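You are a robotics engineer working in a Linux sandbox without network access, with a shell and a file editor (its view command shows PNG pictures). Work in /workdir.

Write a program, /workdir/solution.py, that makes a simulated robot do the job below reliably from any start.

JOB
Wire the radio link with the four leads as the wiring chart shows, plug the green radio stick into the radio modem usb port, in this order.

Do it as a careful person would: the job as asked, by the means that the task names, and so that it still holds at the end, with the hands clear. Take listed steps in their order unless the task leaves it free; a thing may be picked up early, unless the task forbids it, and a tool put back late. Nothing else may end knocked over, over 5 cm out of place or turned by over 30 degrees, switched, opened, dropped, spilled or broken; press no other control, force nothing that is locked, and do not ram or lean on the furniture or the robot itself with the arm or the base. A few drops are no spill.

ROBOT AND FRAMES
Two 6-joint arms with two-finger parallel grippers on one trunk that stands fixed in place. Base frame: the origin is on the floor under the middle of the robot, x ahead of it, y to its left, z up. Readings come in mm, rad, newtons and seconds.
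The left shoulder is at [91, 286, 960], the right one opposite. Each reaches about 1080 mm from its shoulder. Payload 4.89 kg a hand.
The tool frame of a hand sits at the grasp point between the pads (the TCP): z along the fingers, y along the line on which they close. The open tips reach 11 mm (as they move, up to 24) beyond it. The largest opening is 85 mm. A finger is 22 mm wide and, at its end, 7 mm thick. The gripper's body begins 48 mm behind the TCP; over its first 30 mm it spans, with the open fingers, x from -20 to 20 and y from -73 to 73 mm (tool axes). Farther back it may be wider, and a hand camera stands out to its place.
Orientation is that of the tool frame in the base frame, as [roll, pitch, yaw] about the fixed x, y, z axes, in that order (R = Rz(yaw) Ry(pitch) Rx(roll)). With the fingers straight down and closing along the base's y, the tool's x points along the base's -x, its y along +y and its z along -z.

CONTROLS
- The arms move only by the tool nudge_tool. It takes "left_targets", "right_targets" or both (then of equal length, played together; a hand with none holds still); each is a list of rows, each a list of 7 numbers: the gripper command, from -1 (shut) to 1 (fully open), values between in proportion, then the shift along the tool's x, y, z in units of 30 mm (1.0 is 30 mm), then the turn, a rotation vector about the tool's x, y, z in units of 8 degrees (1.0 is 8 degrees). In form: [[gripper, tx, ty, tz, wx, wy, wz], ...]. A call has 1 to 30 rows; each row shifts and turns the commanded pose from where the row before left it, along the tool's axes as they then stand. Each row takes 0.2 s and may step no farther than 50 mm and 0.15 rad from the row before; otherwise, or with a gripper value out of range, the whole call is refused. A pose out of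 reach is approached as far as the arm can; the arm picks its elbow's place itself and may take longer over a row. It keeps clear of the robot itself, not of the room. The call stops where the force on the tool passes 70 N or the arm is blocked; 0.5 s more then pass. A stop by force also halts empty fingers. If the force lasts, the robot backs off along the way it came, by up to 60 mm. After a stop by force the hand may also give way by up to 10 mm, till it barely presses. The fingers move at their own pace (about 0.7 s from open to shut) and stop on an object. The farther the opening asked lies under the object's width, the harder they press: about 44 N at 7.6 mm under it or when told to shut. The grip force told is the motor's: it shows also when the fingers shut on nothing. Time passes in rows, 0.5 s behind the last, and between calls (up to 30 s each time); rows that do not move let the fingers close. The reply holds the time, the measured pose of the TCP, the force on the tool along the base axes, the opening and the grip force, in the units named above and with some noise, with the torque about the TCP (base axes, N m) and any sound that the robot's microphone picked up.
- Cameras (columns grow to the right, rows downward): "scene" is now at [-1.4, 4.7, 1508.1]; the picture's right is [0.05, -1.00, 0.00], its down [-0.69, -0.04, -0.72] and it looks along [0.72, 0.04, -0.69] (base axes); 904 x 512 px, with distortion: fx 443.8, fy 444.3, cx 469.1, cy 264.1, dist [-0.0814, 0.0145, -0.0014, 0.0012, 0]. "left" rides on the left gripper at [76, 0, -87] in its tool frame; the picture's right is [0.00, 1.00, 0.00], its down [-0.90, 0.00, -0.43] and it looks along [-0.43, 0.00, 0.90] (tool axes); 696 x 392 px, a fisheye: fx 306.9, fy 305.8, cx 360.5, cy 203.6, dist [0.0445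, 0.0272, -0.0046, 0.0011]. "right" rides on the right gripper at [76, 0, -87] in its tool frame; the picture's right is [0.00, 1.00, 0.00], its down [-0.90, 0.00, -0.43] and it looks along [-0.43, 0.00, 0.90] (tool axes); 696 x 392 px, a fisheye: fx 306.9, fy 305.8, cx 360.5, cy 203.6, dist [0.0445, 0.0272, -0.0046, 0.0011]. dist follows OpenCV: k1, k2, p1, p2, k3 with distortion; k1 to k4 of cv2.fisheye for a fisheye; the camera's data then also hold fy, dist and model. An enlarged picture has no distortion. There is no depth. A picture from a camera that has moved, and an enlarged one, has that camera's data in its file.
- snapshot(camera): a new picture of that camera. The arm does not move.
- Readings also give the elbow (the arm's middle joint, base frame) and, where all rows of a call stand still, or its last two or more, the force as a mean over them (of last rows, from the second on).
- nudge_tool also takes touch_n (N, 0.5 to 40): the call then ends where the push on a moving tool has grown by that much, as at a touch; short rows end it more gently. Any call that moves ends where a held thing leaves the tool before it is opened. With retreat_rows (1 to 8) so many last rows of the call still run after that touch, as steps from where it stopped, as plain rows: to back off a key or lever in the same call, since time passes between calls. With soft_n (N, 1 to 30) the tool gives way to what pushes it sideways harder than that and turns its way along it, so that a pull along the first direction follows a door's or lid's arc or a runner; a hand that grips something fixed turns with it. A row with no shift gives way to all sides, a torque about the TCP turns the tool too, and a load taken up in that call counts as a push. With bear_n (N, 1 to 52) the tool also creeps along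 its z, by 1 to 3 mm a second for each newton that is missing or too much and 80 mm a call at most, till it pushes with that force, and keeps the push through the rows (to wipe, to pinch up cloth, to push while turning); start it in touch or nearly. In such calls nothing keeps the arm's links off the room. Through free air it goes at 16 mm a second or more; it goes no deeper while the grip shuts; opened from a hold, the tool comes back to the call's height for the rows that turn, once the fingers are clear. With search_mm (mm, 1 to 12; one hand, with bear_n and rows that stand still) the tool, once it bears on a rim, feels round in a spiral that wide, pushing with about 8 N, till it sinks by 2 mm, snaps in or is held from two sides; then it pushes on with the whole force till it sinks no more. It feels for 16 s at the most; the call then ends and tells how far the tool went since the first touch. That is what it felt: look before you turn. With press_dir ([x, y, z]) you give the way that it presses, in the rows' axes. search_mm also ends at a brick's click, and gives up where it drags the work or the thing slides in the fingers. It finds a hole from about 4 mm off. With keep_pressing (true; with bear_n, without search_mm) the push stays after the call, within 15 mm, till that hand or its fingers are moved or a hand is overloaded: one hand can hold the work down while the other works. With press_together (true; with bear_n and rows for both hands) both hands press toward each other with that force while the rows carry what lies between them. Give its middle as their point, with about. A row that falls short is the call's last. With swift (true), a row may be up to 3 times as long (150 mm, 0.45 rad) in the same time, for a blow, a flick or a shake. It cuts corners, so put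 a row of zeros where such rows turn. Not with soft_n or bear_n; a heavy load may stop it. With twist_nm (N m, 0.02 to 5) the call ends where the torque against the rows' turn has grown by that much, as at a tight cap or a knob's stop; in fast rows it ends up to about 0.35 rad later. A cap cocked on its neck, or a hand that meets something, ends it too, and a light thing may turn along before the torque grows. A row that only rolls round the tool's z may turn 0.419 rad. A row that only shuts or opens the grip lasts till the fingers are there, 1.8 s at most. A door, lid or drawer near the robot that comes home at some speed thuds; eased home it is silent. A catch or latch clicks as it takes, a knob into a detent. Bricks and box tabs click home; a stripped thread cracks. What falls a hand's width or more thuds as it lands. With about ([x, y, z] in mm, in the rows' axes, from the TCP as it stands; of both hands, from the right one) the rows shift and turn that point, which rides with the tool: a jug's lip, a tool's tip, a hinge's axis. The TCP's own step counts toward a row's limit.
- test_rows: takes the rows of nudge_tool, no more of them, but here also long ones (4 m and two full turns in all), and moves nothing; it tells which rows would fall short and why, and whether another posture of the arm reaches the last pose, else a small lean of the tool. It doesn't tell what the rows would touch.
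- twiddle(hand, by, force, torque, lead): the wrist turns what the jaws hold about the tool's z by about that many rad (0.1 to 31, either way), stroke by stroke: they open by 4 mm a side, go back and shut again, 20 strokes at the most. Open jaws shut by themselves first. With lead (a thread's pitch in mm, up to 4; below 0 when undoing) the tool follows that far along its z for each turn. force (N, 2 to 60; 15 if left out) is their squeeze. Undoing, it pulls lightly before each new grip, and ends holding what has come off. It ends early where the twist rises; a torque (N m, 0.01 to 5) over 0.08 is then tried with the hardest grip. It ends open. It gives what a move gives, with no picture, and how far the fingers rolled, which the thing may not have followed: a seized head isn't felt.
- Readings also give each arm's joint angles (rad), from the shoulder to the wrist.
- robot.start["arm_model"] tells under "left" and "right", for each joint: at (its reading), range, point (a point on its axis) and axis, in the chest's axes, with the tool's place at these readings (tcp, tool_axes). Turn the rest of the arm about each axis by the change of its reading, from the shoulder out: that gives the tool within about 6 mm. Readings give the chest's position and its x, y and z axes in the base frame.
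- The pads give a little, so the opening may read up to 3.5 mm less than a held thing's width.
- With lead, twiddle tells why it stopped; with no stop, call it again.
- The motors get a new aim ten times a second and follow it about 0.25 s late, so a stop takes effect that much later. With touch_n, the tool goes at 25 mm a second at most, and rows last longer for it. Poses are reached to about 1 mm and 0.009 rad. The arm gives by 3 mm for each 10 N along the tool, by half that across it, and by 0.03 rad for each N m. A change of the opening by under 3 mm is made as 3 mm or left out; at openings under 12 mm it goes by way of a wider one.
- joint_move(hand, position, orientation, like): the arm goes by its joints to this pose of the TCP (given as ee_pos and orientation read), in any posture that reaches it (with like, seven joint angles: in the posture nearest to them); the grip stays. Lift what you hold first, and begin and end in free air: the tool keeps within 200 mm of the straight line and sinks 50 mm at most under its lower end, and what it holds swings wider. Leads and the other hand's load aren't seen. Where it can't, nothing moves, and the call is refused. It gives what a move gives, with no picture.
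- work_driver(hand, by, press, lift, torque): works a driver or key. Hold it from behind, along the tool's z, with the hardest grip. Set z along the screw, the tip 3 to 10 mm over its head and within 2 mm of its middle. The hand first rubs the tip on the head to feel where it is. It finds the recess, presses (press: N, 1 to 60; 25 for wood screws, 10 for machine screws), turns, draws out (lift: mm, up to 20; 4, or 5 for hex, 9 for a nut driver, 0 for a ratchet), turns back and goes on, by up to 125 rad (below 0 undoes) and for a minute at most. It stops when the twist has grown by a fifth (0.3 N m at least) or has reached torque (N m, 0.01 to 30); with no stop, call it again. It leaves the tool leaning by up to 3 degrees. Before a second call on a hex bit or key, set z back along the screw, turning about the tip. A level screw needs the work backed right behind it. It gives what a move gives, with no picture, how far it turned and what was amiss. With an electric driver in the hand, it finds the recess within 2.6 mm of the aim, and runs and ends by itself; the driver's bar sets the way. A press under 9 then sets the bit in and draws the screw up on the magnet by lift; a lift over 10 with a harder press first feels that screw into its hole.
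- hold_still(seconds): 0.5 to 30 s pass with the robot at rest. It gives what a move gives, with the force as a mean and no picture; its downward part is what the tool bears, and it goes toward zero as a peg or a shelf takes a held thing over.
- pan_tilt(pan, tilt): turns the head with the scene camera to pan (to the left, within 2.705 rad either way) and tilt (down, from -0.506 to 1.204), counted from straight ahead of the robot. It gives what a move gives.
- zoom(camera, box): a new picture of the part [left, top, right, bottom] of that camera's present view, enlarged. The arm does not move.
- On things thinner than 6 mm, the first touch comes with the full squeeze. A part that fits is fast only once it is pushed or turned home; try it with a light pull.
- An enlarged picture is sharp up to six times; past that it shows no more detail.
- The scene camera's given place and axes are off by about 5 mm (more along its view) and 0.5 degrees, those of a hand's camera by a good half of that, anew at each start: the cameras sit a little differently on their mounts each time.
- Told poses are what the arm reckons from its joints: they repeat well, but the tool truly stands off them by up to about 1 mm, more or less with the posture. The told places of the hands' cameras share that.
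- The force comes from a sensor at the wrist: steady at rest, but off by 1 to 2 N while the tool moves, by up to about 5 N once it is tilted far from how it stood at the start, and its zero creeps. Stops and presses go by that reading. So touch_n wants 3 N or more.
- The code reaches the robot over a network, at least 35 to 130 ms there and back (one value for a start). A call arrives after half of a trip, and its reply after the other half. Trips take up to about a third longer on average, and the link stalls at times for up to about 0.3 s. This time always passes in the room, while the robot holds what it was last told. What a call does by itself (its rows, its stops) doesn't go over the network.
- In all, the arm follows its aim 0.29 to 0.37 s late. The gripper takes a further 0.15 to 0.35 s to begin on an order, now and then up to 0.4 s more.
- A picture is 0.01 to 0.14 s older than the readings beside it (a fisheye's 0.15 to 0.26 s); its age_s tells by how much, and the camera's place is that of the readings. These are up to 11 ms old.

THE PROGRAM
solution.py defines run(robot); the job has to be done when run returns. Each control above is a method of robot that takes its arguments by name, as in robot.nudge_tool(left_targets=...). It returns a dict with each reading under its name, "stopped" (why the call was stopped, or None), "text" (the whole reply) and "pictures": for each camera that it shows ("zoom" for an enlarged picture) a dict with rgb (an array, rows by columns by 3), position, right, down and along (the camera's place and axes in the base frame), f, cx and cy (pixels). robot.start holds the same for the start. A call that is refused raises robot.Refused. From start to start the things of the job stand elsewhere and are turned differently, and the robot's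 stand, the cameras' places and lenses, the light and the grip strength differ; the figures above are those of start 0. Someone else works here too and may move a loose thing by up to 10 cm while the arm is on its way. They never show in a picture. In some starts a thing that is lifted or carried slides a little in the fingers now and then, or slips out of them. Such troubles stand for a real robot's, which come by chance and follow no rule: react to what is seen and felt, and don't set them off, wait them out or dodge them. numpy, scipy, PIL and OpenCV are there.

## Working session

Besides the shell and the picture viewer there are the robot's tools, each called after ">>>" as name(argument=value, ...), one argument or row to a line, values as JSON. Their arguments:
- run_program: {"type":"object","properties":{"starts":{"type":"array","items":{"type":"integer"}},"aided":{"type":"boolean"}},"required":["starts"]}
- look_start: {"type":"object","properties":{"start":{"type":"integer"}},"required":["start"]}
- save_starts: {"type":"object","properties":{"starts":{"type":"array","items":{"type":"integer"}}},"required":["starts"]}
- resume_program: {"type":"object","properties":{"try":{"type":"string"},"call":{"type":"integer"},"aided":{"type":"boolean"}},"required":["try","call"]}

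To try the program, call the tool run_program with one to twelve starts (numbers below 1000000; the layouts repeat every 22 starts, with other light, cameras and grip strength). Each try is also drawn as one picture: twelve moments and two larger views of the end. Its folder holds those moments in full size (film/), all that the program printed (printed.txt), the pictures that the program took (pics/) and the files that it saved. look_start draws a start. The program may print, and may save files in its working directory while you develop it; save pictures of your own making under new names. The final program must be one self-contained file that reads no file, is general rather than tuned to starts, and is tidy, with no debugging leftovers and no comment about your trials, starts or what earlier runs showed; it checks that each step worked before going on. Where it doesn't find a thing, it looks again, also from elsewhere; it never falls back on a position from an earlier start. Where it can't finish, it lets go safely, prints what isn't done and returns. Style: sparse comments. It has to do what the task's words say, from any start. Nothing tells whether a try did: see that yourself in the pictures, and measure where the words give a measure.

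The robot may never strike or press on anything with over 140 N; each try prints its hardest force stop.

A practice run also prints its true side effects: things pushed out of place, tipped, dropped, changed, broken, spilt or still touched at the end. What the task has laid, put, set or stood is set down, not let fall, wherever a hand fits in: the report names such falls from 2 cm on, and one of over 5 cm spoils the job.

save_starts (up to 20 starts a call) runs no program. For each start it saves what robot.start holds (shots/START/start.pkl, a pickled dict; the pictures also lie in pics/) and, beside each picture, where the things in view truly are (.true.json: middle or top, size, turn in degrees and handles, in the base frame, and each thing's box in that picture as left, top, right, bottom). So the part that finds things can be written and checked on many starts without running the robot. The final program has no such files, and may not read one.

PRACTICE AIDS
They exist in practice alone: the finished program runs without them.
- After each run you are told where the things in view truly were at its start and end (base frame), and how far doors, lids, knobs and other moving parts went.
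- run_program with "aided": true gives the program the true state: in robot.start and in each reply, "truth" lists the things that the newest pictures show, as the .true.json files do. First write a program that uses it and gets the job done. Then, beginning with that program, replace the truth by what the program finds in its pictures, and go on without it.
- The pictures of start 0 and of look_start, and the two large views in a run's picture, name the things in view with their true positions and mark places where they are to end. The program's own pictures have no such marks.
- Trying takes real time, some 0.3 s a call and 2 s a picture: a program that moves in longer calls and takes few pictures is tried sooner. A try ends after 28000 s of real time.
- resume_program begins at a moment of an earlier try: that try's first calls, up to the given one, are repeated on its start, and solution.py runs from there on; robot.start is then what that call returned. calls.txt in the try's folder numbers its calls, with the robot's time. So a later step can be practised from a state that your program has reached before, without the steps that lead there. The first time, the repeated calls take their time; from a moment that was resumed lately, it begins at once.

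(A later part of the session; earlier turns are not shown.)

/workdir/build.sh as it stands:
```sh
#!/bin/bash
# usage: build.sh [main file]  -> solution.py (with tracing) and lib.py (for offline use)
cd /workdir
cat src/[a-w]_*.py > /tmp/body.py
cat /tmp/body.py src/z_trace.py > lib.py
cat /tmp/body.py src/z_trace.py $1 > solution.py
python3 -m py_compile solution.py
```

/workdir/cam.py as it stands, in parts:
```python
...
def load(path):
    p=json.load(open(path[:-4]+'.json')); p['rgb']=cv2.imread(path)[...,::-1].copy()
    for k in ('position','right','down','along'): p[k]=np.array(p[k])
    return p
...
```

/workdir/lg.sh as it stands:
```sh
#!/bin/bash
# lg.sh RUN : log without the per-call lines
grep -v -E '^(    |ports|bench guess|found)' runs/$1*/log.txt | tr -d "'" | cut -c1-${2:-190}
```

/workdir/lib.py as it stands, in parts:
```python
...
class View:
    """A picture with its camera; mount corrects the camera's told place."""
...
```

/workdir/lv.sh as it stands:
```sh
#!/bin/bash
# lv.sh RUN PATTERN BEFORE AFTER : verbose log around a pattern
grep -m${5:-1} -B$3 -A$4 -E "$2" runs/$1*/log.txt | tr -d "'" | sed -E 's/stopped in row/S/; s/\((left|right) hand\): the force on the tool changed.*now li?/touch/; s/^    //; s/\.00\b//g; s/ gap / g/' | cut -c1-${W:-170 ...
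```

```bash
cd /workdir; cat src/g_leads.py src/h_hand.py
```

```text
OPEN, NARROW, PINCH_OPEN = 38.0, 28.0, 20.0
LAID_WIDTH, LAID_END, LAID_TILT, HOME_SLACK = 124.0, -268.0, 0.72, 24.0
SLOTS = range(int(BENCH_RIGHT) + 75, int(BENCH_LEFT) - 70, 10)


def plug_discs(colour, plug):
    """The plug as discs (x, y, radius) on the bench."""
    shape = SHAPES[colour]
    xs = np.arange(shape.end + 3, shape.tip - 2, 4)
    return np.c_[plug(np.outer(xs, [1, 0, 0]))[:, :2], np.where(abs(xs) < shape.half[0] - 3, shape.half[1], 5)]


def loop_discs(ports):
    """Where the cord of a lead that is plugged in at both ends hangs."""
    left, right = (PORTS[port][0][1] for port in ports)
    line = [(0, left), (-150, left), (-180, (left + right) / 2), (-150, right), (0, right)]
    line = resample(np.array(line), 5)
    return np.c_[line, np.full(len(line), 6)]


def finger_room(discs, point, heading, opening):
    """How far the discs keep from the open fingers and what lies between them."""
    local = abs((discs[:, :2] - point[:2]) @ rot(UP * heading)[:2, :2]) - [11, opening / 2 + 8]
    return np.min(np.linalg.norm(np.maximum(local, 0), axis=1) + np.minimum(local.max(1), 0) - discs[:, 2], initial=99)


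class Lead:
    """A loose lead; its cord runs anticlockwise from the first plug to the second."""

    def __init__(self, plan, colour, plugs):
        self.colour, self.plugs, self.cord = colour, plugs, plan.cord(colour, plugs)
        if cv2.contourArea(np.float32(self.cord), True) < 0:
            self.plugs, self.cord = plugs[::-1], self.cord[::-1]
        self.shown = plan.read(ndimage.maximum_filter(np.minimum(plan.flat[colour], 1), 3), self.cord)
        self.cord_discs = np.c_[self.cord, np.full(len(self.cord), CORD_RADIUS)]
        self.plug_discs = [plug_discs(colour, plug) for plug in self.plugs]
        self.discs = np.concatenate([self.plug_discs[0][::-1], self.cord_discs, self.plug_discs[1]])
        self.span = (self.discs[:, 1] - self.discs[:, 2]).min(), (self.discs[:, 1] + self.discs[:, 2]).max()

    def touching(self, other):
        """Which of the discs touch the other lead."""
        apart = np.linalg.norm(self.discs[:, None, :2] - other.discs[:, :2], axis=-1)
        return (apart < self.discs[:, None, 2] + other.discs[:, 2]).any(1)

    def hidden_by(self, plan, other):
        """How much of the lead's middle line shows the other's colour where they meet."""
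        line = resample(np.c_[self.discs[:, :2], self.touching(other)], 1)
        line = line[line[:, 2] > 0.3]
        own, others = (np.minimum(plan.read(plan.flat[lead.colour], line), 1) for lead in (self, other))
        return np.maximum(others - own, 0).sum()

    def pinches(self, discs):
        """Places to take the cord as (point, heading, length of the longer side), the nearest to its middle first."""
        found, n = [], len(self.cord)
        for k in range(11, n - 11):
            way = self.cord[k + 2] - self.cord[k - 2]
            heading, near = np.arctan2(way[1], way[0]), 5.0 * min(k, n - 1 - k)
            around = np.concatenate([discs, *self.plug_discs, self.cord_discs[:k - 6], self.cord_discs[k + 7:]])
            room = finger_room(around, self.cord[k], heading, PINCH_OPEN)
            side, shown = max(CORD_LENGTH - near, CORD_LENGTH / 2), self.shown[k - 3:k + 4].min()
            doubt = 3 * max(8 - room, 0) + 150 * (room < 1.5) + 500 * max(0.6 - shown, 0)
            if shown > 0.2 and room > -8:
                found.append((side + doubt, np.r_[self.cord[k], CORD_RADIUS], heading, side))
        return [f[1:] for f in sorted(found, key=lambda f: f[0])]

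    def ready(self, home, discs):
        """Whether it lies in front of its ports with both plugs free to be taken."""
        for k, plug in enumerate(self.plugs):
            around = np.concatenate([discs, self.plug_discs[1 - k], self.cord_discs[6:-6]])
            if abs(plug.heading) > 1.0 or finger_room(around, plug.p, plug.heading, NARROW) < 2:
                return False
        return home - 115 < self.span[0] and self.span[1] < home + 115 and abs(np.mean(self.span) - home) < 45


def pinch(point, heading, tilt=0.0):
    """The tool's pose with a cord at point, running along heading between the ends of the pads."""
    axes = rot([0, -tilt, 0]) @ tool_axes(heading, 0)
    return Pose(point - axes[:, 2] * (tip_length(5) - CORD_RADIUS), axes)


def cord_path(cell, arm, way, heading):
    """Poses that take a pinched cord along a way of (point, tilt), tilting more where the reach is short, or None."""
    tools = []
    for point, least in way:
        tilts = np.arange(least, max(min(0.01 * point[2], 0.8), least + 0.01), 0.07)
        tools.append(next((tool for tool in (pinch(point, heading, tilt) for tilt in tilts)
                           if cell.reach(arm, tool) > 14), None))
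        if tools[-1] is None:
            return None
    return tools if cell.room(arm, tools[::2] + tools[-1:], PINCH_OPEN) > 8 else None


def hanging_height(cell, side):
    return side + (95 if cell.plugged else 65)


def lifting(cell, lead, point, side):
    """An arc up and over the plugs, so that they leave the bench without being dragged."""
    over = np.mean([plug.p for plug in lead.plugs], axis=0)
    over = np.array([np.clip(over[0], BENCH_FRONT + 70, -60), np.clip(over[1], SLOTS[0], SLOTS[-1]), point[2]])
    arc = [over + (point - over) * np.cos(u) + UP * side * np.sin(u) for u in np.linspace(0, np.pi / 2, 9)]
    return [(point, 0) for point in arc + [np.r_[over[:2], hanging_height(cell, side)]]]


def laying(cell, slot, side):
    """An arc down and towards the robot; the hand tilts along with the lead, which would else stay bent."""
    end = np.array([min(LAID_END, -40 - side), slot, CORD_RADIUS + 7.5])
    arc = [(end + [(side - 20) * (1 - np.sin(u)), 0, (side - 3) * np.cos(u)], LAID_TILT * u / (np.pi / 2))
           for u in np.linspace(0, np.pi / 2, 9)]
    return [(np.r_[arc[0][0][:2], hanging_height(cell, side)], 0)] + arc


def sorting(spans, covers, homes, ready, slots, blocked):
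    """The shortest list of moves (colour, slot) that leaves each lead by itself in front of its ports, or None.

    covers lists pairs (upper, lower); slots tells where a lead can go, by its colour or by the slot it was laid in.
    """
    colours = list(spans)

    def astray(state):
        return sum(colour not in ready if slot is None else abs(slot - homes[colour]) > HOME_SLACK
                   for colour, slot in zip(colours, state))

    start, count, done = (None,) * len(colours), itertools.count(), set()
    queue = [(0, 0, 0, start, [])]
    while queue and len(done) < 20000:
        _, _, cost, state, moves = heapq.heappop(queue)
        if not astray(state):
            return moves
        if state in done:
            continue
        done.add(state)
        places = dict(zip(colours, state))
        for k, colour in enumerate(colours):
            taken = blocked + [spans[c] if s is None else (s - LAID_WIDTH / 2 - 6, s + LAID_WIDTH / 2 + 6)
                               for c, s in places.items() if c != colour]
            free = [s for s in slots[colour if places[colour] is None else places[colour]]
                    if all(s + LAID_WIDTH / 2 < low or s - LAID_WIDTH / 2 > high for low, high in taken)]
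            edges = [s for s in free if s - SLOTS.step not in free or s + SLOTS.step not in free]
            covered = sum(places[top] is None and places[colour] is None for top, under in covers if under == colour)
            for slot in set(edges + sorted(free, key=lambda s: abs(s - homes[colour]))[:1]):
                after = state[:k] + (slot,) + state[k + 1:]
                spent = cost + 1 + 6 * covered + 0.008 * min(abs(slot - homes[colour]), HOME_SLACK)
                heapq.heappush(queue, (spent + astray(after), next(count), spent, after, moves + [(colour, slot)]))
    return None


def gathering(spans, covers, ready, slots, blocked):
    """Where the leads lie too far spread to be sorted: the move that takes up the most room and covers the least."""
    moves = []
    for colour, (low, high) in spans.items():
        taken = np.array(blocked + [span for c, span in spans.items() if c != colour] + [(0, 0)])
        covered = sum(under == colour for _, under in covers)
        for slot in slots[colour]:
            overlap = np.minimum(taken[:, 1], slot + LAID_WIDTH / 2) - np.maximum(taken[:, 0], slot - LAID_WIDTH / 2)
            moves.append((np.maximum(overlap, 0).sum() + 400 * covered + 200 * (colour in ready) - (high - low), colour, slot))
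    return [min(moves)[1:]] if moves else None


HOVER, CARRY_HEIGHT, PUSH, STROKE = 45.0, 53.0, 36.0, 36.0
ON_BENCH = (9, 9, 2, 0.15, 0.08, 0.35)  # how far a fit may go from its start: mm along x, y, z and rad about them
IN_HAND = (6, 0.7, 4, 0.03, 0.2, 0.04)
IN_PORT = (6, 3, 3, 0.05, 0.05, 0.05)


def grip_of(colour, lean, scant=False):
    """Where a plug sits in the tool frame, with the fingertips just short of its underside or else far up and ahead."""
    c, s, tip, half = np.cos(lean), np.sin(lean), tip_length(20), SHAPES[colour].half
    back = max(tip * s + 11 * c - half[0] + 5, 18 * s - 8 * scant)
    return Pose([-back, 0, tip * c + 11 * s + 1.2 + 2.5 * scant - half[2]], tool_axes(0, lean)).inv()


def behind(colour, end, lean, tilt, skew):
    """Where a plug lies in the tool frame when the outside of the shut fingers is 6 mm off one of its ends."""
    shape = SHAPES[colour]
    axes = rot([0, -lean, 0]) @ rot([-tilt, 0, 0]) @ tool_axes(-np.pi / 2, 0)
    edge = np.array([[-11, -7.5, tip_length(0)], [11, -7.5, tip_length(0)]]) @ axes.T
    tool = Pose(np.array([12.5 + 11 * np.tan(lean), 0, 2 - shape.half[2]]) - [*edge.mean(0)[:2], edge[:, 2].min()], axes)
    corner = [shape.end, 0, 0] if end else [shape.tip, np.clip(40 * skew, -5, 5), 0]
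    return (Pose.level(corner, end + skew) * tool).inv()


def shoved(plug, grip, stroke):
    """The tool's way down behind a plug and on; it rises a little, as the slanting finger would else wedge the plug."""
    tool = plug * grip.inv()
    return [tool.shifted(UP * 22), tool, tool.shifted(plug.R @ stroke + UP * 2)]


def carrying(colour, plug, port):
    """The plug's way from where it lies to just in front of the port, round the devices and over the cords."""
    front = seat(colour, port).shifted([SHAPES[colour].half[0] - SHAPES[colour].tip - 6, 0, 1])
    x, y, _ = plug.p
    lane = min(x, -75), max(y, ROW_LEFT + 16 + 40 * abs(np.sin(plug.heading))) if x > 0 and y > 0 else y
    return [*(Pose.level([*point, CARRY_HEIGHT], plug.heading) for point in ((x, y), (x, lane[1]), lane)),
            *(Pose([x, front.p[1], CARRY_HEIGHT]) for x in (max(lane[0], -110), front.p[0] - 10)), front]


class Hand:
    """What one arm does with plugs and cords."""

    def __init__(self, cell, arm):
        self.cell, self.arm = cell, arm
        self.colour = self.grip = self.sighted = self.hanging = None

    @property
    def tool(self):
        return self.cell.where(self.arm)

    @property
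    def plug(self):
        return self.tool * self.grip

    def guarded(self, *tools, force=8.0, step=20.0):
        """Moves slowly and ends at a touch; tells whether the way was free."""
        stopped = self.arm.follow([self.cell.bench * tool for tool in tools], step, touch_n=force)
        return not stopped and np.linalg.norm(self.tool.p - tools[-1].p) < 4

    def fit(self, colour, guess, spread, shifts):
        """The plug near guess as a close-up shows it, or None."""
        bench, best = self.cell.bench, (None, 0.0)
        view = self.cell.look(self.arm.side, guess(corners((-50, -32, -7), (42, 32, 8))))
        hidden = hand_mask(view, self.arm.gap)
        for shift in shifts:
            found = fit_plug(view, colour, bench * guess.varied(np.array(shift, float)), spread, hidden)
            if found[1] > best[1] + 0.04:
                best = found
            if best[1] > 0.93:
                break
        trace("fit", colour, best[1], best[0] and (guess.inv() * bench.inv() * best[0]).p,
              best[0] and np.degrees(rotvec((guess.inv() * bench.inv() * best[0]).R)))
        return bench.inv() * best[0] if best[1] > 0.7 else None

    def hover_over(self, colour, guess, grip):
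        """Goes over the plug and gives its pose as seen from there."""
        starts = [(x, y, 0, 0, 0, turn + flip) for flip in (0, np.pi) for x, y, turn in
                  ((0, 0, 0), (0, 10, 0), (0, -10, 0), (12, 0, 0), (-12, 0, 0), (4, 12, -0.5), (4, -12, 0.5))]
        self.cell.travel(self.arm, (guess * grip.inv()).shifted(UP * HOVER))
        plug = self.fit(colour, guess, ON_BENCH, starts)
        if plug is None:
            raise Trouble(f"the {colour} plug is not where it was seen")
        return Pose.level([*plug.p[:2], guess.p[2]], plug.heading)

    def close_on(self, colour, plug, grip):
        """Comes down round the plug and shuts in stages, which tells if anything else is between the pads."""
        arm, tool, width = self.arm, plug * grip.inv(), 2 * SHAPES[colour].half[1]
        if self.cell.room(arm, [tool], round(arm.opening)) < 0.5:
            raise Trouble(f"there is no room for the hand at the {colour} plug")
        self.cell.move(arm, tool.shifted(UP * 22), exact=True)
        if not self.guarded(tool, force=5) and self.tool.p[2] > tool.p[2] + 2:
            raise Trouble(f"something is in the fingers' way at the {colour} plug")
        arm.fingers(width + 6)
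        arm.fingers(width + 1.5)
        trace("staged", arm.gap, arm.squeeze)
        if arm.squeeze < 2.5:
            arm.fingers(0)
        trace("shut", arm.gap, arm.squeeze)
        if arm.opening > 0 or abs(arm.gap - width) > 1.6:
            raise Trouble(f"the fingers did not close cleanly on the {colour} plug")
        self.colour, self.grip = colour, self.square(self.tool.inv() * plug)
        self.sighted = self.sight_grip()

    @staticmethod
    def square(grip):
        """The same place in the hand, but centred between the pads and flat against them."""
        return Pose(grip.p * [1, 0, 1], rot([0, np.arctan2(-grip.R[2, 0], grip.R[0, 0]), 0]))

    def sight_grip(self):
        starts = [(x, 0, 0, 0, pitch, 0) for pitch in (0, 0.3, -0.3) for x in (0, 7, -7)]
        plug = self.fit(self.colour, self.plug, IN_HAND, starts)
        if plug is None:
            raise Trouble(f"the {self.colour} plug is not properly in the hand")
        return self.square(self.tool.inv() * plug)

    def mind_slide(self):
        """Looks whether the plug has slid in the fingers and allows for it; tells whether it had."""
        sighted = self.sight_grip()
        outline = [CAMERA.inv()(grip(SHAPES[self.colour].body)) for grip in (self.sighted, sighted)]
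        moved = np.linalg.norm(np.subtract(*[p[:, :2] / p[:, 2:] for p in outline]), axis=1).mean() * outline[0][:, 2].mean()
        slide = self.sighted.inv() * sighted
        trace("slide", moved, slide.p, np.degrees(rotvec(slide.R)))
        if moved < 0.9:
            return False
        self.grip, self.sighted = self.grip * slide, sighted
        return True

    def carry(self, *plugs):
        tools = [plug * self.grip.inv() for plug in plugs]
        if self.cell.room(self.arm, tools, round(self.arm.gap)) < 0.5:
            raise Trouble(f"the {self.colour} plug sits badly in the hand")
        if not self.guarded(*tools, force=8):
            raise Trouble(f"the {self.colour} plug was caught or lost on its way")

    def let_go(self):
        """Opens a little and draws the fingers out the way they point."""
        self.arm.fingers(max(self.arm.gap + 11, min(self.arm.opening, OPEN)))
        self.colour = self.grip = self.hanging = None
        tool = self.tool
        self.cell.move(self.arm, tool.shifted(-tool.R[:, 2] * 22), tool.shifted(-tool.R[:, 2] * 30 + UP * 18), step=15)

    def push_home(self, port):
        colour, press = self.colour, list(self.grip.R[:, 0])
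        self.arm.call([STILL] * 3, press_dir=press, bear_n=PUSH, search_mm=4)
        trace("pushed", self.arm.heard("snap"), self.plug.p - seat(colour, port).p, *[l[:200] for l in self.arm.reply["text"].split("\n") if "went" in l])
        if not self.arm.heard("snap") and self.plug.p[0] > 4 - SHAPES[colour].tip:
            self.arm.call([STILL] * 5, press_dir=press, bear_n=PUSH + 10)
            trace("pushed again", self.arm.heard("snap"), self.plug.p - seat(colour, port).p)
        if not self.arm.heard("snap"):
            raise Trouble(f"the {colour} plug did not click into {port}")
        self.cell.plugged[port] = colour
        self.let_go()

    def plug_in(self, colour, plug, grip, port):
        self.close_on(colour, plug, grip)
        way = carrying(colour, self.plug, port)
        self.carry(*way[:-1])
        for _ in range(3):
            self.mind_slide()
            self.carry(way[-1])
            if not self.mind_slide():
                break
        self.cell.move(self.arm, way[-1].shifted([4, 0, 0]) * self.grip.inv(), step=10, exact=True)
        self.push_home(port)

    def inspect(self, port):
        """The plug in the port as a close-up shows it, or None."""
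        colour = self.cell.plugged[port]
        return self.fit(colour, seat(colour, port), IN_PORT, [(0,) * 6, (-6, 0, 0, 0, 0, 0)])

    def spot_cord(self, colour, point, heading):
        """The cord that passes near point as a close-up shows it."""
        view = self.cell.look(self.arm.side, point + corners((-55, -55, 0), (55, 55, 0)))
        image, best = np.minimum(colour_maps(view, self.cell.bench)[colour], 1), []
        shifts = np.arange(-34, 34.1, 0.5)
        for turn in np.arange(-0.4, 0.41, 0.1):
            frame = Pose.level(point, heading + turn)
            across = view.sample(self.cell.bench(frame(grid(np.arange(-10, 11), shifts, 0))), image)[0].mean(0)
            match = ndimage.uniform_filter1d(across, 9) - 0.004 * abs(shifts)
            best.append((match.max() - 0.1 * abs(turn), shifts[match.argmax()], turn))
        match, shift, turn = max(best)
        trace("cord", colour, match, shift, turn)
        if match < 0.45:
            raise Trouble(f"the {colour} cord is not where it was seen")
        return Pose.level(point, heading + turn)([0, shift, 0]), heading + turn

    def transfer(self, colour, point, heading, lift, lay):
        """Pinches the cord, lifts the whole lead and lays it down again."""
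        cell, arm = self.cell, self.arm
        arm.opening = PINCH_OPEN
        for _ in range(2):
            cell.travel(arm, pinch(point, heading).shifted(UP * HOVER))
            guess, (point, heading) = point, self.spot_cord(colour, point, heading)
            if np.linalg.norm(point - guess) < 6:
                break
        tool = pinch(point, heading)
        cell.move(arm, tool.shifted(UP * HOVER), tool.shifted(UP * 12))
        self.guarded(tool.shifted(UP * -3), force=3.5, step=4)
        trace("tips", self.tool.p[2] - tool.p[2])
        if self.tool.p[2] > tool.p[2] + 2.5:
            raise Trouble(f"something is in the fingers' way at the {colour} cord")
        arm.fingers(0)
        trace("pinched", arm.gap, arm.squeeze)
        if not 1.2 < arm.gap < 5.5:
            raise Trouble(f"the fingers did not close cleanly on the {colour} cord")
        self.hanging = lift[::-1]
        if not self.guarded(*lift[1:], force=8):
            raise Trouble(f"the {colour} lead was caught or lost as it was lifted")
        self.hanging = lay
        cell.move(arm, lay[0], step=25)
        cell.move(arm, *lay[1:], step=15)
        self.let_go()

    def shove(self, colour, plug, grip, stroke):
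        """Comes down behind a plug with the fingers shut and pushes it; gives its likely new pose."""
        above, down, end = shoved(plug, grip, stroke)
        if self.cell.room(self.arm, [above, down, end], 0) < 0.5:
            raise Trouble(f"there is no room for the hand at the {colour} plug")
        self.cell.move(self.arm, above, exact=True)
        if not self.guarded(down, force=5):
            raise Trouble(f"something is in the fingers' way at the {colour} plug")
        self.guarded(end, force=12)
        went = (self.tool.p - down.p) * [1, 1, 0]
        back = went * -6 / max(np.linalg.norm(went), 6)
        self.cell.move(self.arm, self.tool.shifted(back + UP * 3), self.tool.shifted(back + UP * HOVER), step=15)
        return plug.shifted(went + back)

    def give_up(self):
        """Sets down what is still in the hand and rises."""
        if self.hanging and self.arm.gap > 0.7:
            nearest = np.argmin([np.linalg.norm(tool.p - self.tool.p) for tool in self.hanging])
            self.guarded(*self.hanging[nearest:], force=8)
        elif self.colour and self.arm.gap > 8:
            tool, plug = self.tool, self.plug
            if plug.p[0] > -70 and plug.p[1] < ROW_LEFT:
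                self.guarded(tool.shifted([-70 - plug.p[0], 0, 0]), force=30)
            self.guarded(self.tool.shifted(UP * (SHAPES[self.colour].half[2] - plug.p[2])), force=4)
        if self.arm.opening == 0 or self.tool.p[2] < 70:
            self.let_go()
```

```bash
cd /workdir; cat src/i_job.py src/z_trace.py; cat t_plan.py; cat ov.py mont.py
```

```text
WIRING = {"black": ("24V", "DC"), "yellow": ("LAN", "2"), "blue": ("3", "NET"), "red": ("TRIG", "IN")}
STICK_PORT = "USB"
BENCH_SPOTS = [(-170, y) for y in (380, 200, 20, -170)]
STICK_SPOTS = [(40, 470), (130, 440), (-120, 430), (130, 300)] + BENCH_SPOTS
LEANS = np.radians([16, 20, 24, 12, 8, 28, 32])


class Job:
    def __init__(self, robot):
        self.cell = Cell(robot)
        self.hands = [Hand(self.cell, arm) for arm in self.cell.arms.values()]
        self.wiring = WIRING
        self.laid_home = dict.fromkeys(LEADS, 0)
        self.misses = dict.fromkeys(SHAPES, 0)
        self.slots = {}

    def open_ports(self, colour):
        return [port for port in self.wiring[colour] if port not in self.cell.plugged]

    def find(self, plan, colour, count, spots):
        """The loose plugs of a colour; looks from nearer by if the plan shows too few."""
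        for spot in [*spots, None]:
            found = [plug for fit, plug in plan.find(colour, count) if fit > 0.48]
            if len(found) == count:
                trace("found", colour, *[np.r_[p.p[:2], np.degrees(p.heading)] for p in found])
                return found
            if spot:
                self.cell.look_down(plan, *spot)
        raise Trouble(f"a {colour} plug is nowhere to be seen")

    def loops(self):
        return np.concatenate([np.zeros((0, 3))] + [loop_discs(self.wiring[c]) for c in LEADS if not self.open_ports(c)])

    def taking(self, colour, plug, port, opening):
        """The room, the hand and the grip of the plainest way of taking a plug to a port, else of the roomiest."""
        cell, width, best = self.cell, round(2 * SHAPES[colour].half[1]), (-np.inf, None, None)
        hands = sorted(self.hands, key=lambda hand: -cell.reach(hand.arm, seat(colour, port) * grip_of(colour, LEANS[0]).inv()))
        for skew, scant, lean, hand in itertools.product((0, 0.08, -0.08, 0.16, -0.16), (False, True), LEANS, hands):
            grip, held = grip_of(colour, lean, scant), plug * Pose.level([0, 0, 0], skew)
            tools = [pose * grip.inv() for pose in (held, *carrying(colour, held, port), seat(colour, port))]
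            room = cell.room(hand.arm, tools[:2], opening)
            if room > best[0] + 0.5:
                room = min(room, cell.room(hand.arm, tools[2:], width + 11) + 3)
            if room > best[0] + 0.5:
                best = room, hand, tools[0].inv() * plug
                note = (room, hand.arm.side, np.degrees([lean, skew]), scant, opening)  # DEBUG
            if best[0] > 6:
                break
        trace("taking", colour, port, *(note if best[1] else []))
        return best

    def shoving(self, colour, plug):
        """A hand, the plug's place at it and a stroke in the plug's axes that takes it towards the open, or None."""
        x, y, _ = plug.p
        goal = ROW_LEFT + 70 if y > ROW_LEFT - 60 else np.clip(y, -200, 300)
        heading = np.arctan2(y - goal, x + 130)
        end = 0 if abs(wrap(heading - plug.heading)) < np.pi / 2 else np.pi
        steer, best = np.clip(wrap(plug.heading + end - heading) / 2.5, -0.2, 0.2), (-np.inf, None)
        for veer, hand, lean, tilt, skew in itertools.product((0, -0.25), self.hands, np.arange(0, 0.7, 0.08),
                                                              (0, 0.1, -0.1, 0.2, 0.32), (0, 0.12, -0.12, 0.3, -0.3, 0.5)):
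            fuss = 5 * lean + 6 * abs(tilt) + 12 * abs(skew) + 25 * abs(veer)
            if 8 - fuss > best[0]:
                grip = behind(colour, end, lean, tilt, skew)
                stroke = -STROKE * unit(end + steer + veer + np.clip(skew, -0.12, 0.12))
                room = self.cell.room(hand.arm, shoved(plug, grip, stroke), 0)
                if room > 2 and min(room, 8) - fuss > best[0]:
                    best = min(room, 8) - fuss, (hand, grip, stroke)
                    note = (room, np.degrees([lean, tilt, skew, steer, veer]))  # DEBUG
        trace("shoving", plug.p[:2], np.degrees(plug.heading), *(note if best[1] else []))
        return best[1]

    def plug_in(self, colour, plug, port, discs):
        """Takes the plug to the port; where the hand has little room for that, first shoves the plug into the open."""
        for _ in range(16):
            roomy = colour != "green" and finger_room(discs, plug.p, plug.heading, OPEN) > 3
            opening, guess = OPEN if roomy else round(2 * SHAPES[colour].half[1]) + 12, plug
            room, hand, grip = self.taking(colour, plug, port, opening)
            shoving = self.shoving(colour, plug) if room < 4 else None
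            if shoving:
                hand, grip, stroke = shoving
            elif room < 0.5:
                raise Trouble(f"no hand can get at the {colour} plug")
            hand.arm.opening = 0 if shoving else opening
            plug = hand.hover_over(colour, guess, grip)
            off = np.linalg.norm(plug.p - guess.p) + 40 * abs(wrap(plug.heading - guess.heading))
            if off > (3 if shoving else np.clip(room - 3, 2.5, 14)):
                continue
            if not shoving:
                hand.plug_in(colour, plug, grip, port)
                return hand.inspect(port)
            plug = hand.shove(colour, plug, grip, stroke)
        raise Trouble(f"the {colour} plug could not be brought within reach")

    def free_slots(self, hand, flip, side):
        key = hand.arm.side, flip, 20 * np.ceil(side / 20 - 0.5), bool(self.cell.plugged)
        if key not in self.slots:
            self.slots[key] = [s for s in SLOTS if cord_path(self.cell, hand.arm, laying(self.cell, s, key[2] + 10), flip - np.pi / 2)]
        return self.slots[key]

    def lifts(self, lead, discs):
        """The ways of lifting a lead, one for each hand and each way round of it."""
        found, pinches = [], lead.pinches(discs)
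        for hand, flip in itertools.product(self.hands, (0, np.pi)):
            for point, heading, side in pinches[:24:3]:
                lift = cord_path(self.cell, hand.arm, lifting(self.cell, lead, point, side), heading + flip)
                if lift:
                    found.append((side, hand, flip, point, heading + flip, lift))
                    break
        return sorted(found, key=lambda f: f[0])

    def sort(self, plan, leads, fixed):
        """Moves one lead if they don't all lie in front of their ports yet; tells whether it did."""
        middles = {c: np.mean([PORTS[port][0][1] for port in self.wiring[c]]) for c in LEADS}
        homes = dict(zip(sorted(LEADS, key=middles.get), np.linspace(min(middles.values()) - 8, max(middles.values()) + 8, 4)))
        covers = []
        for a, b in itertools.combinations(leads.values(), 2):
            balance = b.hidden_by(plan, a) - a.hidden_by(plan, b)
            if a.touching(b).any():
                trace("touch", a.colour, b.colour, b.hidden_by(plan, a), a.hidden_by(plan, b))
            if abs(balance) > 1:
                covers.append((a.colour, b.colour) if balance > 0 else (b.colour, a.colour))

        def others(colour, without=()):
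            return np.concatenate([fixed] + [lead.discs for c, lead in leads.items() if c != colour and c not in without])

        ready = [c for c, lead in leads.items() if self.laid_home[c] > 2 or not self.misses[c] > 1
                 and lead.ready(homes[c], others(c)) and not any(c in pair for pair in covers)]
        trace("covers", covers, "ready", ready, {c: np.round(l.span).tolist() for c, l in leads.items()})
        if len(ready) == len(leads):
            return False
        lifts = {c: self.lifts(lead, others(c, [top for top, under in covers if under == c])) for c, lead in leads.items()}
        slots = {c: {s for side, hand, flip, *_ in lifts[c] for s in self.free_slots(hand, flip, side)} for c in leads}
        ranges = [self.free_slots(hand, flip, CORD_LENGTH / 2) for hand in self.hands for flip in (0, np.pi)]
        slots.update({slot: {s for one in ranges if slot in one for s in one} for slot in SLOTS})
        near = fixed[fixed[:, 0] < -85]
        blocked = [(y - radius, y + radius) for _, y, radius in near]
        spans = {c: np.clip(lead.span, homes[c] - 70, homes[c] + 70) if c in ready else lead.span for c, lead in leads.items()}
        moves = sorting(spans, covers, homes, ready, slots, blocked) or gathering(spans, covers, ready, slots, blocked)
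        trace("moves", moves, {c: len(lifts[c]) for c in leads})
        if not moves:
            raise Trouble("no lead can be lifted")
        colour, slot = moves[0]
        side, hand, flip, point, heading, lift = next(f for f in lifts[colour] if slot in self.free_slots(f[1], f[2], f[0]))
        lay = cord_path(self.cell, hand.arm, laying(self.cell, slot, side), flip - np.pi / 2)
        trace("transfer", colour, slot, hand.arm.side, point, side)
        if lay is None:
            raise Trouble(f"the {colour} lead can't be laid down within reach")
        hand.transfer(colour, point, heading, lift, lay)
        self.laid_home[colour] += abs(slot - homes[colour]) <= HOME_SLACK
        self.misses[colour] = 0
        return True

    def wire_step(self):
        plan = self.cell.overview()
        plugs = {c: self.find(plan, c, len(self.open_ports(c)), BENCH_SPOTS) for c in LEADS if self.open_ports(c)}
        leads = {c: Lead(plan, c, found) for c, found in plugs.items() if len(found) == 2}
        stick = [plug_discs("green", plug) for fit, plug in plan.find("green", 1) if fit > 0.48]
        fixed = np.concatenate([self.loops(), *stick])
        draw(plan, leads)
        if len(leads) == len(plugs) and self.sort(plan, leads, fixed):
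            return
        colour = min(plugs, key=lambda c: len(plugs[c]))
        plug = max(plugs[colour], key=lambda plug: plug.p[1])
        discs = np.concatenate([fixed] + [lead.discs for c, lead in leads.items() if c != colour])
        self.misses[colour] += 1
        self.plug_in(colour, plug, self.open_ports(colour)[0], discs)
        self.misses[colour] = 0

    def stick_step(self):
        plan = self.cell.overview()
        self.plug_in("green", self.find(plan, "green", 1, STICK_SPOTS)[0], STICK_PORT, self.loops())

    def missing(self):
        wanted = [(colour, port) for colour in LEADS for port in self.wiring[colour]] + [("green", STICK_PORT)]
        return [(colour, port) for colour, port in wanted if port not in self.cell.plugged]

    def work(self):
        self.cell.survey()
        setbacks = 0
        for _ in range(40):
            if not self.missing():
                break
            try:
                self.stick_step() if self.missing()[0][0] == "green" else self.wire_step()
            except Trouble as trouble:
                print("Trying again:", trouble)
                trace("TROUBLE", trouble)
                for hand in self.hands:
                    hand.give_up()
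                setbacks += 1
                if setbacks > 4:
                    break
        for arm in self.cell.arms.values():
            self.cell.go_home(arm)


def run(robot):
    job = Job(robot)
    try:
        job.work()
    except (Trouble, robot.Refused) as trouble:
        print("Stopped:", trouble)
    for colour, port in job.missing():
        print(f"Not done: {colour} plug into {port}")
    job.cell.overview()  # DEBUG


import os as _os
_LOG = [None]
def _fmt(a):
    if isinstance(a, (float, np.floating)): return f"{a:.2f}"
    if isinstance(a, np.ndarray): return "[" + " ".join(f"{v:.1f}" for v in a.ravel()) + "]"
    return str(a)
def trace(*a):
    line = " ".join(map(_fmt, a))
    if _os.environ.get("OFFLINE"):
        if _os.environ["OFFLINE"] == "1": print(line)
        return
    if _LOG[0] is None: _LOG[0] = open("log.txt", "w")
    print(line, file=_LOG[0], flush=True)
_TRUTH = []
def keep(reply):
    _TRUTH[:] = reply.get("truth") or []
def true_plugs(cell, colour):
    out = []
    for t in _TRUTH:
        if t["name"].startswith(colour) and ("plug" in t["name"] or "stick" in t["name"]) and "yaw" in t:
            sh = SHAPES[colour]; h = np.radians(t["yaw"] + 90)
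            out.append(cell.bench.inv() * Pose.level(np.array(t["centre"]) - unit(h) * (sh.tip + sh.end) / 2, h))
    return out
_N = [0]
def show(plan, cell):
    if _os.environ.get("OFFLINE"): return
    import pickle
    _N[0] += 1
    im = np.zeros(plan.source.shape + (3,), np.uint8)
    for view in plan.views:
        v, ok = view.sample(cell.bench(plan.points + UP * 4)); im[ok] = v[ok]
    cv2.imwrite(f"over{_N[0]:02d}.jpg", im[::-1, ::-1, ::-1][int(plan.low[0]+len(im)-(170 if len(plan.views)>3 else 70)):])
    pickle.dump((cell.bench.p, cell.bench.heading, cell.mounts, getattr(cell, "plugged", None)), open(f"over{_N[0]:02d}.pkl", "wb"))
    trace("overview", _N[0])
def draw(plan, leads):
    if _os.environ.get("OFFLINE"): return
    f = f"over{_N[0]:02d}.jpg"; im = cv2.imread(f)
    top = plan.low[0] + im.shape[0] - 1; left = plan.low[1] + im.shape[1] - 1
    for lead in leads.values():
        for x, y, r in lead.discs[::2]: cv2.circle(im, (int(left - y), int(top - x)), 1, (255, 255, 255), -1)
    cv2.imwrite(f.replace("over", "seen"), im)
import os,sys,time,pickle; os.environ['OFFLINE']='0'
import lib; from lib import *
from mont import mont
B=pickle.load(open('benches.pkl','rb'))
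class Fake:
    def __init__(s,k): s.start=pickle.load(open(f'shots/{k}/start.pkl','rb'))
log=[]
lib.trace=lambda *a: log.append(" ".join(map(lib._fmt,a)))
Hand.transfer=lambda *a: None; Hand.plug_in=lambda *a: None; Hand.slide=lambda *a: None; Hand.inspect=lambda *a: True; Hand.hover_over=lambda s,c,p,g: p
Cell.look_down=lambda *a: None
for k in map(int,sys.argv[1:]) if sys.argv[1:] else range(22):
    r=Fake(k); job=Job(r); c=job.cell; c.bench=Pose.level(B[k][0],B[k][1])
    v=View(r.start['pictures']['scene']); v.pose=Pose(B[k][2],B[k][3])
    plan=Plan((-380,-375),(200,560)); plan.add(v,c.bench,np.zeros(v.rgb.shape[:2],np.uint8))
    c.overview=lambda: plan
    log.clear(); t=time.time()
    try: job.wire_step()
    except Trouble as e: log.append('TROUBLE '+str(e))
    try: job.stick_step()
    except Trouble as e: log.append('TROUBLE '+str(e))
    print(k,round(time.time()-t,1),*[l.replace("'","") for l in log if not l.startswith(('found','touch'))],sep='\n   ')
import sys,glob,cv2
from mont import mont
run=glob.glob(f'runs/{sys.argv[1]}*')[0]
fs=sorted(glob.glob(run+"/over*.jpg"))
if len(sys.argv)>2: fs=[f for f in fs if int(f[-6:-4]) in map(int,sys.argv[2:])]
import os; fs=[f.replace("over","seen") if os.path.exists(f.replace("over","seen")) and os.environ.get("S") else f for f in fs]
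n=len(fs); cols=2 if n<=4 else 3 if n<=12 else 4
mont([cv2.imread(f) for f in fs],cols,'v/a.png',[f[-6:-4] for f in fs],{2:800,3:600,4:470}[cols])
import cv2,numpy as np,sys,glob
def mont(ims,cols,out,labels=None,w=None):
    w=w or ims[0].shape[1]; h=int(round(w*ims[0].shape[0]/ims[0].shape[1]))
    o=[]
    for i,im in enumerate(ims):
        s=min(w/im.shape[1],h/im.shape[0]); t=cv2.resize(im,None,fx=s,fy=s,interpolation=cv2.INTER_AREA if s<1 else cv2.INTER_CUBIC)[:h,:w]
        if t.ndim==2: t=cv2.cvtColor(t,cv2.COLOR_GRAY2BGR)
        c=np.zeros((h,w,3),np.uint8); c[:t.shape[0],:t.shape[1]]=t
        if labels: cv2.putText(c,str(labels[i]),(4,16),0,0.5,(255,0,255),1)
        o.append(c)
    while len(o)%cols: o.append(o[0]*0)
    cv2.imwrite(out,np.vstack([np.hstack(o[i:i+cols]) for i in range(0,len(o),cols)]))
if __name__=='__main__':
    run=glob.glob(f'runs/{sys.argv[1]}*')[0]; cols=int(sys.argv[2]); w=int(sys.argv[3])
    fs=[f for n in sys.argv[4:] for f in sorted(glob.glob(f'{run}/pics/{int(n):03d}_*.png'))]
    mont([cv2.imread(f) for f in fs],cols,'v/a.png',[f.split('/')[-1][:-4] for f in fs],w)
```

```bash
cd /workdir; ls runs/019_start20/pics | grep png | tr '\n' ' '; ./lg.sh 019_start20 200 | tail -40
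```

```text
000_left.png 000_right.png 000_scene.png 004_scene.png 005_zoom.png 006_zoom.png 007_zoom.png 009_left.png 012_left.png 015_left.png 017_left.png 020_left.png 024_right.png 026_right.png 029_right.png 031_right.png 033_right.png 036_zoom.png 037_zoom.png 038_zoom.png 041_left.png 044_zoom.png 046_zoom.png 053_zoom.png 056_zoom.png 063_zoom.png 065_zoom.png 073_zoom.png 076_zoom.png 083_zoom.png 086_zoom.png 088_zoom.png 099_zoom.png 100_zoom.png 101_zoom.png 104_zoom.png 110_zoom.png 113_zoom.png 115_zoom.png 121_zoom.png 123_zoom.png 124_zoom.png 125_zoom.png shoving [102.0 431.6] -11.84 7.12 [36.7 5.7 6.9 0.0 0.0]
fit green 1.00 [0.3 -0.1 -0.8] [-3.9 0.2 -0.0]
taking green USB -16.98 left [32.0 -9.2] True 32
shoving [72.3 433.8] -11.87 6.65 [27.5 5.7 6.9 0.5 0.0]
fit green 1.00 [12.3 6.5 -0.6] [-1.6 0.2 -8.1]
taking green USB -9.90 left [32.0 -9.2] False 32
shoving [85.7 437.6] -20.00 6.18 [27.5 0.0 6.9 -3.5 0.0]
fit green 1.00 [0.1 0.1 -0.6] [-1.0 -0.2 0.1]
taking green USB -2.28 left [32.0 -9.2] False 32
shoving [57.2 446.0] -19.90 7.87 [18.3 0.0 6.9 -3.8 0.0]
fit green 1.00 [11.6 7.7 -0.3] [-0.3 -0.4 -11.1]
taking green USB 1.43 left [32.0 0.0] False 32
shoving [70.8 449.3] -30.99 6.18 [18.3 0.0 28.6 -8.9 0.0]
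fit green 1.00 [-0.1 0.3 -1.4] [0.3 -0.7 0.1]
taking green USB 10.86 left [20.0 0.0] False 32
fit green 1.00 [16.3 -4.2 -0.9] [0.1 0.2 1.0]
taking green USB 6.41 left [28.0 -4.6] False 32
fit green 1.00 [-0.2 0.6 -0.5] [-0.6 0.4 -0.1]
staged 22.00 0.10
shut 20.20 33.10
fit green 0.82 [9.2 0.2 3.1] [-0.0 19.6 0.1]
fit green 1.00 [0.5 0.4 0.1] [-0.3 0.4 -0.6]
slide 7.87 [-7.2 0.0 -5.7] [0.0 -19.3 0.0]
fit green 0.95 [9.4 0.4 3.0] [-0.4 19.5 -0.7]
slide 0.15 [0.2 0.0 0.1] [0.0 -0.1 0.0]
pushed False [-10.8 -1.6 12.0] the left tool went since the first touch: [4.8, -7.1, 9.9]
TROUBLE the green plug did not click into USB
overview 3
taking green USB 12.91 left [16.0 0.0] False 32
fit green 1.00 [1.5 -0.0 -0.9] [-0.2 0.2 1.2]
staged 22.00 0.00
shut 20.20 33.00
fit green 1.00 [0.2 0.7 -0.7] [-0.1 -0.2 -0.2]
fit green 1.00 [-0.2 0.6 -0.6] [-0.0 0.1 -0.2]
slide 0.24 [-0.4 0.0 0.0] [0.0 0.2 0.0]
fit green 1.00 [-0.1 0.8 -0.1] [0.0 0.3 -0.5]
slide 0.29 [-0.3 0.0 0.6] [0.0 0.5 0.0]
pushed True [1.6 -0.4 1.2] the left tool went since the first touch: [5.9, -6.4, 1.6]
fit green 1.00 [1.8 0.4 -0.1] [-0.0 2.2 0.1]
overview 4
```

View /workdir/start0/pics/000_scene.png

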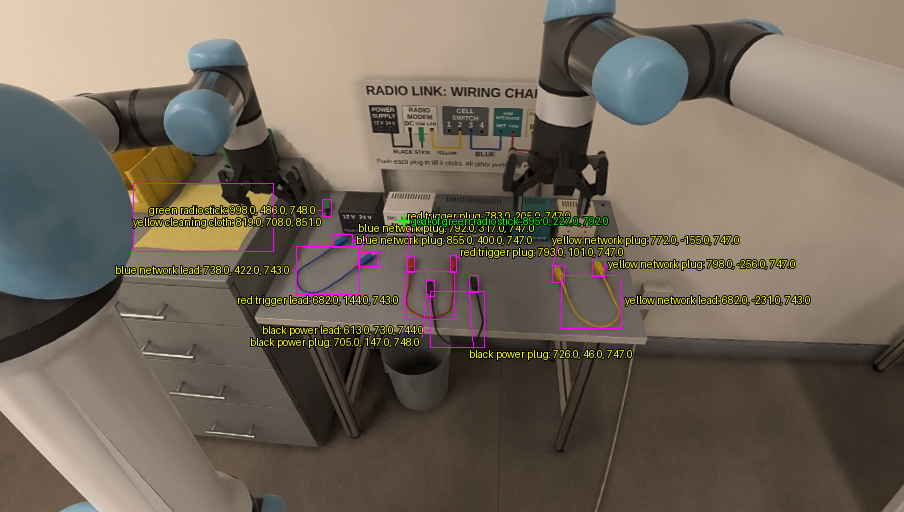

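```bash
cd /workdir; python3 mont.py 019_start20 3 500 83 86 88; cat runs/019_start20/pics/083_zoom.json; ./lv.sh 019_start20 "shut 20.20 33.10" 8 16
```

```text
{"position": [975.8, 468.8, 809.6], "right": [0.9839, 0.1788, 0.002], "down": [0.1046, -0.5849, 0.8044], "along": [0.145, -0.7912, -0.5941], "f": 888.2, "cx": 364.5, "cy": 287.5, "age_s": 0.206}left 4 t 94.20 [993.4 362.9 814.1] F [0.3 -0.4 -0.4] g32 
fit green 1 [-0.2 0.6 -0.5] [-0.6 0.4 -0.1]
left 1 t 95.30 [994.5 363.2 791.0] F [0.1 0.2 -0.6] g32 
left 2 t 97 [994.0 363.2 768.4] F [0.1 -0.3 -0.5] g32 
left 1 t 98.40 [994.0 363.2 768.6] F [0.0 -0.6 -0.8] g25.90 
left 1 t 99.80 [993.9 363.2 768.4] F [-0.2 -0.5 -0.6] g22 
staged 22 0.10
left 1 t 101.10 [994.0 363.2 768.6] F [0.3 -0.7 -0.4] g20.20 
shut 20.20 33.10
fit green 0.82 [9.2 0.2 3.1] [-0.0 19.6 0.1]
left 25 t 119.90 [752.2 277.0 813.0] F [0.6 0.7 -1.2] g20.20 
fit green 1 [0.5 0.4 0.1] [-0.3 0.4 -0.6]
slide 7.87 [-7.2 0.0 -5.7] [0.0 -19.3 0.0]
left 4 t 121.90 [770.2 258.4 806.2] F [-0.3 0.8 -0.6] g20.20 
fit green 0.95 [9.4 0.4 3.0] [-0.4 19.5 -0.7]
slide 0.15 [0.2 0.0 0.1] [0.0 -0.1 0.0]
left 1 t 123.30 [772.9 256.2 805.9] F [-0.8 1.5 0.1] g20.20 
left 1 t 124.30 [773.0 256.1 805.9] F [-4.4 2.4 0.9] g20.20 
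left 3 t 133.10 [777.8 248.9 815.9] F [-1.9 1.8 -0.9] g20.20 S 3 (left hand): it sank and bears again, or is held from two sides; the commanded pose is now th
pushed False [-10.8 -1.6 12.0] the left tool went since the first touch: [4.8, -7.1, 9.9]
TROUBLE the green plug did not click into USB
left 2 t 135.30 [752.1 275.5 815.3] F [0.2 0.1 -1.1] g20.20 
left 3 t 137.80 [752.6 275.3 779.1] F [0.5 0.6 1.9] g20.20 S 3 touch
left 1 t 139.40 [752.5 275.3 779.1] F [0.5 0.4 0.2] g31 
left 4 t 141 [752.7 274.5 827.0] F [0.3 0.1 -0.8] g31 
```

View /workdir/v/a.png

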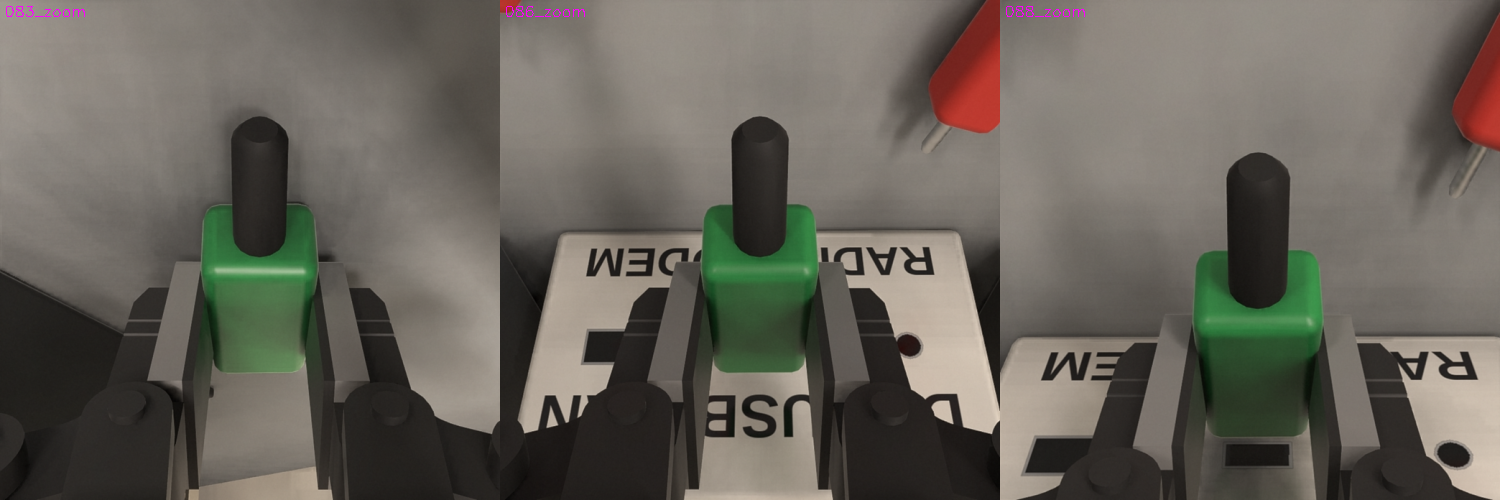

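```bash
cd /workdir; ./build.sh; cat cam.py | head -40; cat > t_inhand.py <<'E'
import os,sys,json,pickle,glob; os.environ['OFFLINE']='0'
from lib import *
def zoomview(run,n,mount):
    f=glob.glob(f'runs/{run}/pics/{n:03d}_*.png')[0]; d=json.load(open(f[:-4]+'.json')); d['rgb']=cv2.imread(f)[...,::-1].copy()
    return View(d,mount)
if __name__=='__main__':
    run='019_start20'
    bp,bh,mounts,_=pickle.load(open(f'runs/{run}/over02.pkl','rb'))
    for n in (83,86,88):
        v=zoomview(run,n,mounts['left'])
        f=View(pickle.load(open('shots/20/start.pkl','rb'))['pictures']['left'])
        # tool from camera: zoom axes differ, so use known lean/heading
        print(n,v.told.p)
E
python3 t_inhand.py; head -c 1500 runs/019_start20/calls.txt; sed -n 64,72p runs/019_start20/calls.txt | cut -c1-300
```

```text
import numpy as np, cv2, json, glob
def load(path):
    p=json.load(open(path[:-4]+'.json')); p['rgb']=cv2.imread(path)[...,::-1].copy()
    for k in ('position','right','down','along'): p[k]=np.array(p[k])
    return p
def pic(run,n):
    return load(glob.glob(f'runs/{run}*/pics/{n:03d}_*.png')[0])
def axes(p):
    u,_,v=np.linalg.svd(np.array([p['right'],p['down'],p['along']],float)); return u@v
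def project(p,P):
    q=(np.asarray(P,float)-p['position'])@axes(p).T
    x,y,z=q[...,0],q[...,1],q[...,2]; m=p.get('model')
    if m=='fisheye':
        r=np.hypot(x,y)+1e-9; t=np.arctan2(r,z); k=p['dist']; t2=t*t
        s=t*(1+t2*(k[0]+t2*(k[1]+t2*(k[2]+t2*k[3]))))/r; a,b=x*s,y*s
    else:
        z=np.maximum(z,1e-6); a,b=x/z,y/z
        if m:
            k1,k2,p1,p2,k3=p['dist']; r2=a*a+b*b; s=1+r2*(k1+r2*(k2+r2*k3))
            a,b=a*s+2*p1*a*b+p2*(r2+2*a*a),b*s+p1*(r2+2*b*b)+2*p2*a*b
    return np.stack([p['f']*a+p['cx'],p.get('fy',p['f'])*b+p['cy']],-1)
def ray(p,uv):
    uv=np.array(uv,float).reshape(-1,1,2); K=np.array([[p['f'],0,p['cx']],[0,p.get('fy',p['f']),p['cy']],[0,0,1]]); m=p.get('model')
    if m=='fisheye': n=cv2.fisheye.undistortPoints(uv,K,np.array(p['dist']))
    else: n=cv2.undistortPoints(uv,K,np.array(p['dist'],float) if m else None)
    n=n.reshape(-1,2); d=np.c_[n,np.ones(len(n))]@axes(p)
    return np.squeeze(d/np.linalg.norm(d,axis=1,keepdims=True))
def hit(p,uv,axis,val):
    d=ray(p,uv); return p['position']+d*((val-p['position'][axis])/d[...,axis])[...,None]
def ortho(p,o,u,v,w,h):
    g=np.asarray(o,float)+np.arange(w)[None,:,None]*np.asarray(u,float)+np.arange(h)[:,None,None]*np.asarray(v,float)
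    m=project(p,g).astype(np.float32)
    return cv2.remap(p['rgb'],m[...,0],m[...,1],cv2.INTER_CUBIC)
def tri(obs):
    A=np.zeros((3,3)); b=np.zeros(3)
    for p,uv in obs:
        d=ray(p,uv); M=np.eye(3)-np.outer(d,d); A+=M; b+=M@p['position']
    return np.linalg.solve(A,b)
83 [975.8 468.8 809.6]
86 [676.8 352.8 853.9]
88 [708.6 320.1 880.5]
1 4.1 s nudge_tool
2 6.3 s nudge_tool
3 6.4 s snapshot
4 6.8 s zoom
5 6.9 s zoom
6 7.0 s zoom
7 11.4 s nudge_tool
8 11.4 s snapshot
9 14.2 s nudge_tool
10 14.3 s snapshot
11 17.7 s nudge_tool
12 17.8 s snapshot
13 20.2 s nudge_tool
14 20.3 s snapshot
15 22.7 s nudge_tool
16 22.8 s snapshot
17 26.6 s nudge_tool
18 29.8 s nudge_tool
19 29.9 s snapshot
20 32.7 s nudge_tool
21 32.8 s snapshot
22 36.4 s nudge_tool
23 36.5 s snapshot
24 38.7 s nudge_tool
25 38.8 s snapshot
26 41.2 s nudge_tool
27 41.4 s snapshot
28 45.5 s nudge_tool
29 45.6 s zoom
30 45.7 s zoom
31 45.8 s zoom
32 52.5 s nudge_tool
33 52.6 s snapshot
34 58.5 s nudge_tool
35 58.6 s zoom
36 60.4 s nudge_tool
37 60.5 s zoom
38 61.5 s nudge_tool
39 63.2 s nudge_tool
40 65.4 s nudge_tool
41 67.0 s nudge_tool
42 69.0 s nudge_tool
43 69.1 s zoom
44 71.3 s nudge_tool
45 71.3 s zoom
46 72.4 s nudge_tool
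47 74.1 s nudge_tool
48 76.3 s nudge_tool
49 77.8 s nudge_tool
50 79.7 s nudge_tool
51 79.8 s zoom
52 82.2 s nudge_tool
53 82.3 s zoom
54 83.3 s nudge_tool
55 85.0 s nudge_tool
56 87.2 s nudge_tool
57 88.8 s nudge_tool
58 92.2 s nudge_tool
59 92.3 s zoom
60 94.2 s nudge_tool
61 94.3 s zoom
62 95.3 s nudge_tool
63 97.0 s nudge_tool
64 98.4 s nudge_tool
65 99.8 s nudge_tool
66 101.1 s nudge_tool
67 101.2 s zoom
68 119.9 s nudge_tool
69 120.0 s zoom
70 121.9 s nudge_tool
71 122.0 s zoom
72 123.3 s nudge_tool
73 124.3 s nudge_tool
74 133.1 s nudge_tool
75 135.3 s nudge_tool
76 137.8 s nudge_tool
77 139.4 s nudge_tool
78 141.0 s n64 98.4 s nudge_tool
65 99.8 s nudge_tool
66 101.1 s nudge_tool
67 101.2 s zoom
68 119.9 s nudge_tool
69 120.0 s zoom
70 121.9 s nudge_tool
71 122.0 s zoom
72 123.3 s nudge_tool
```

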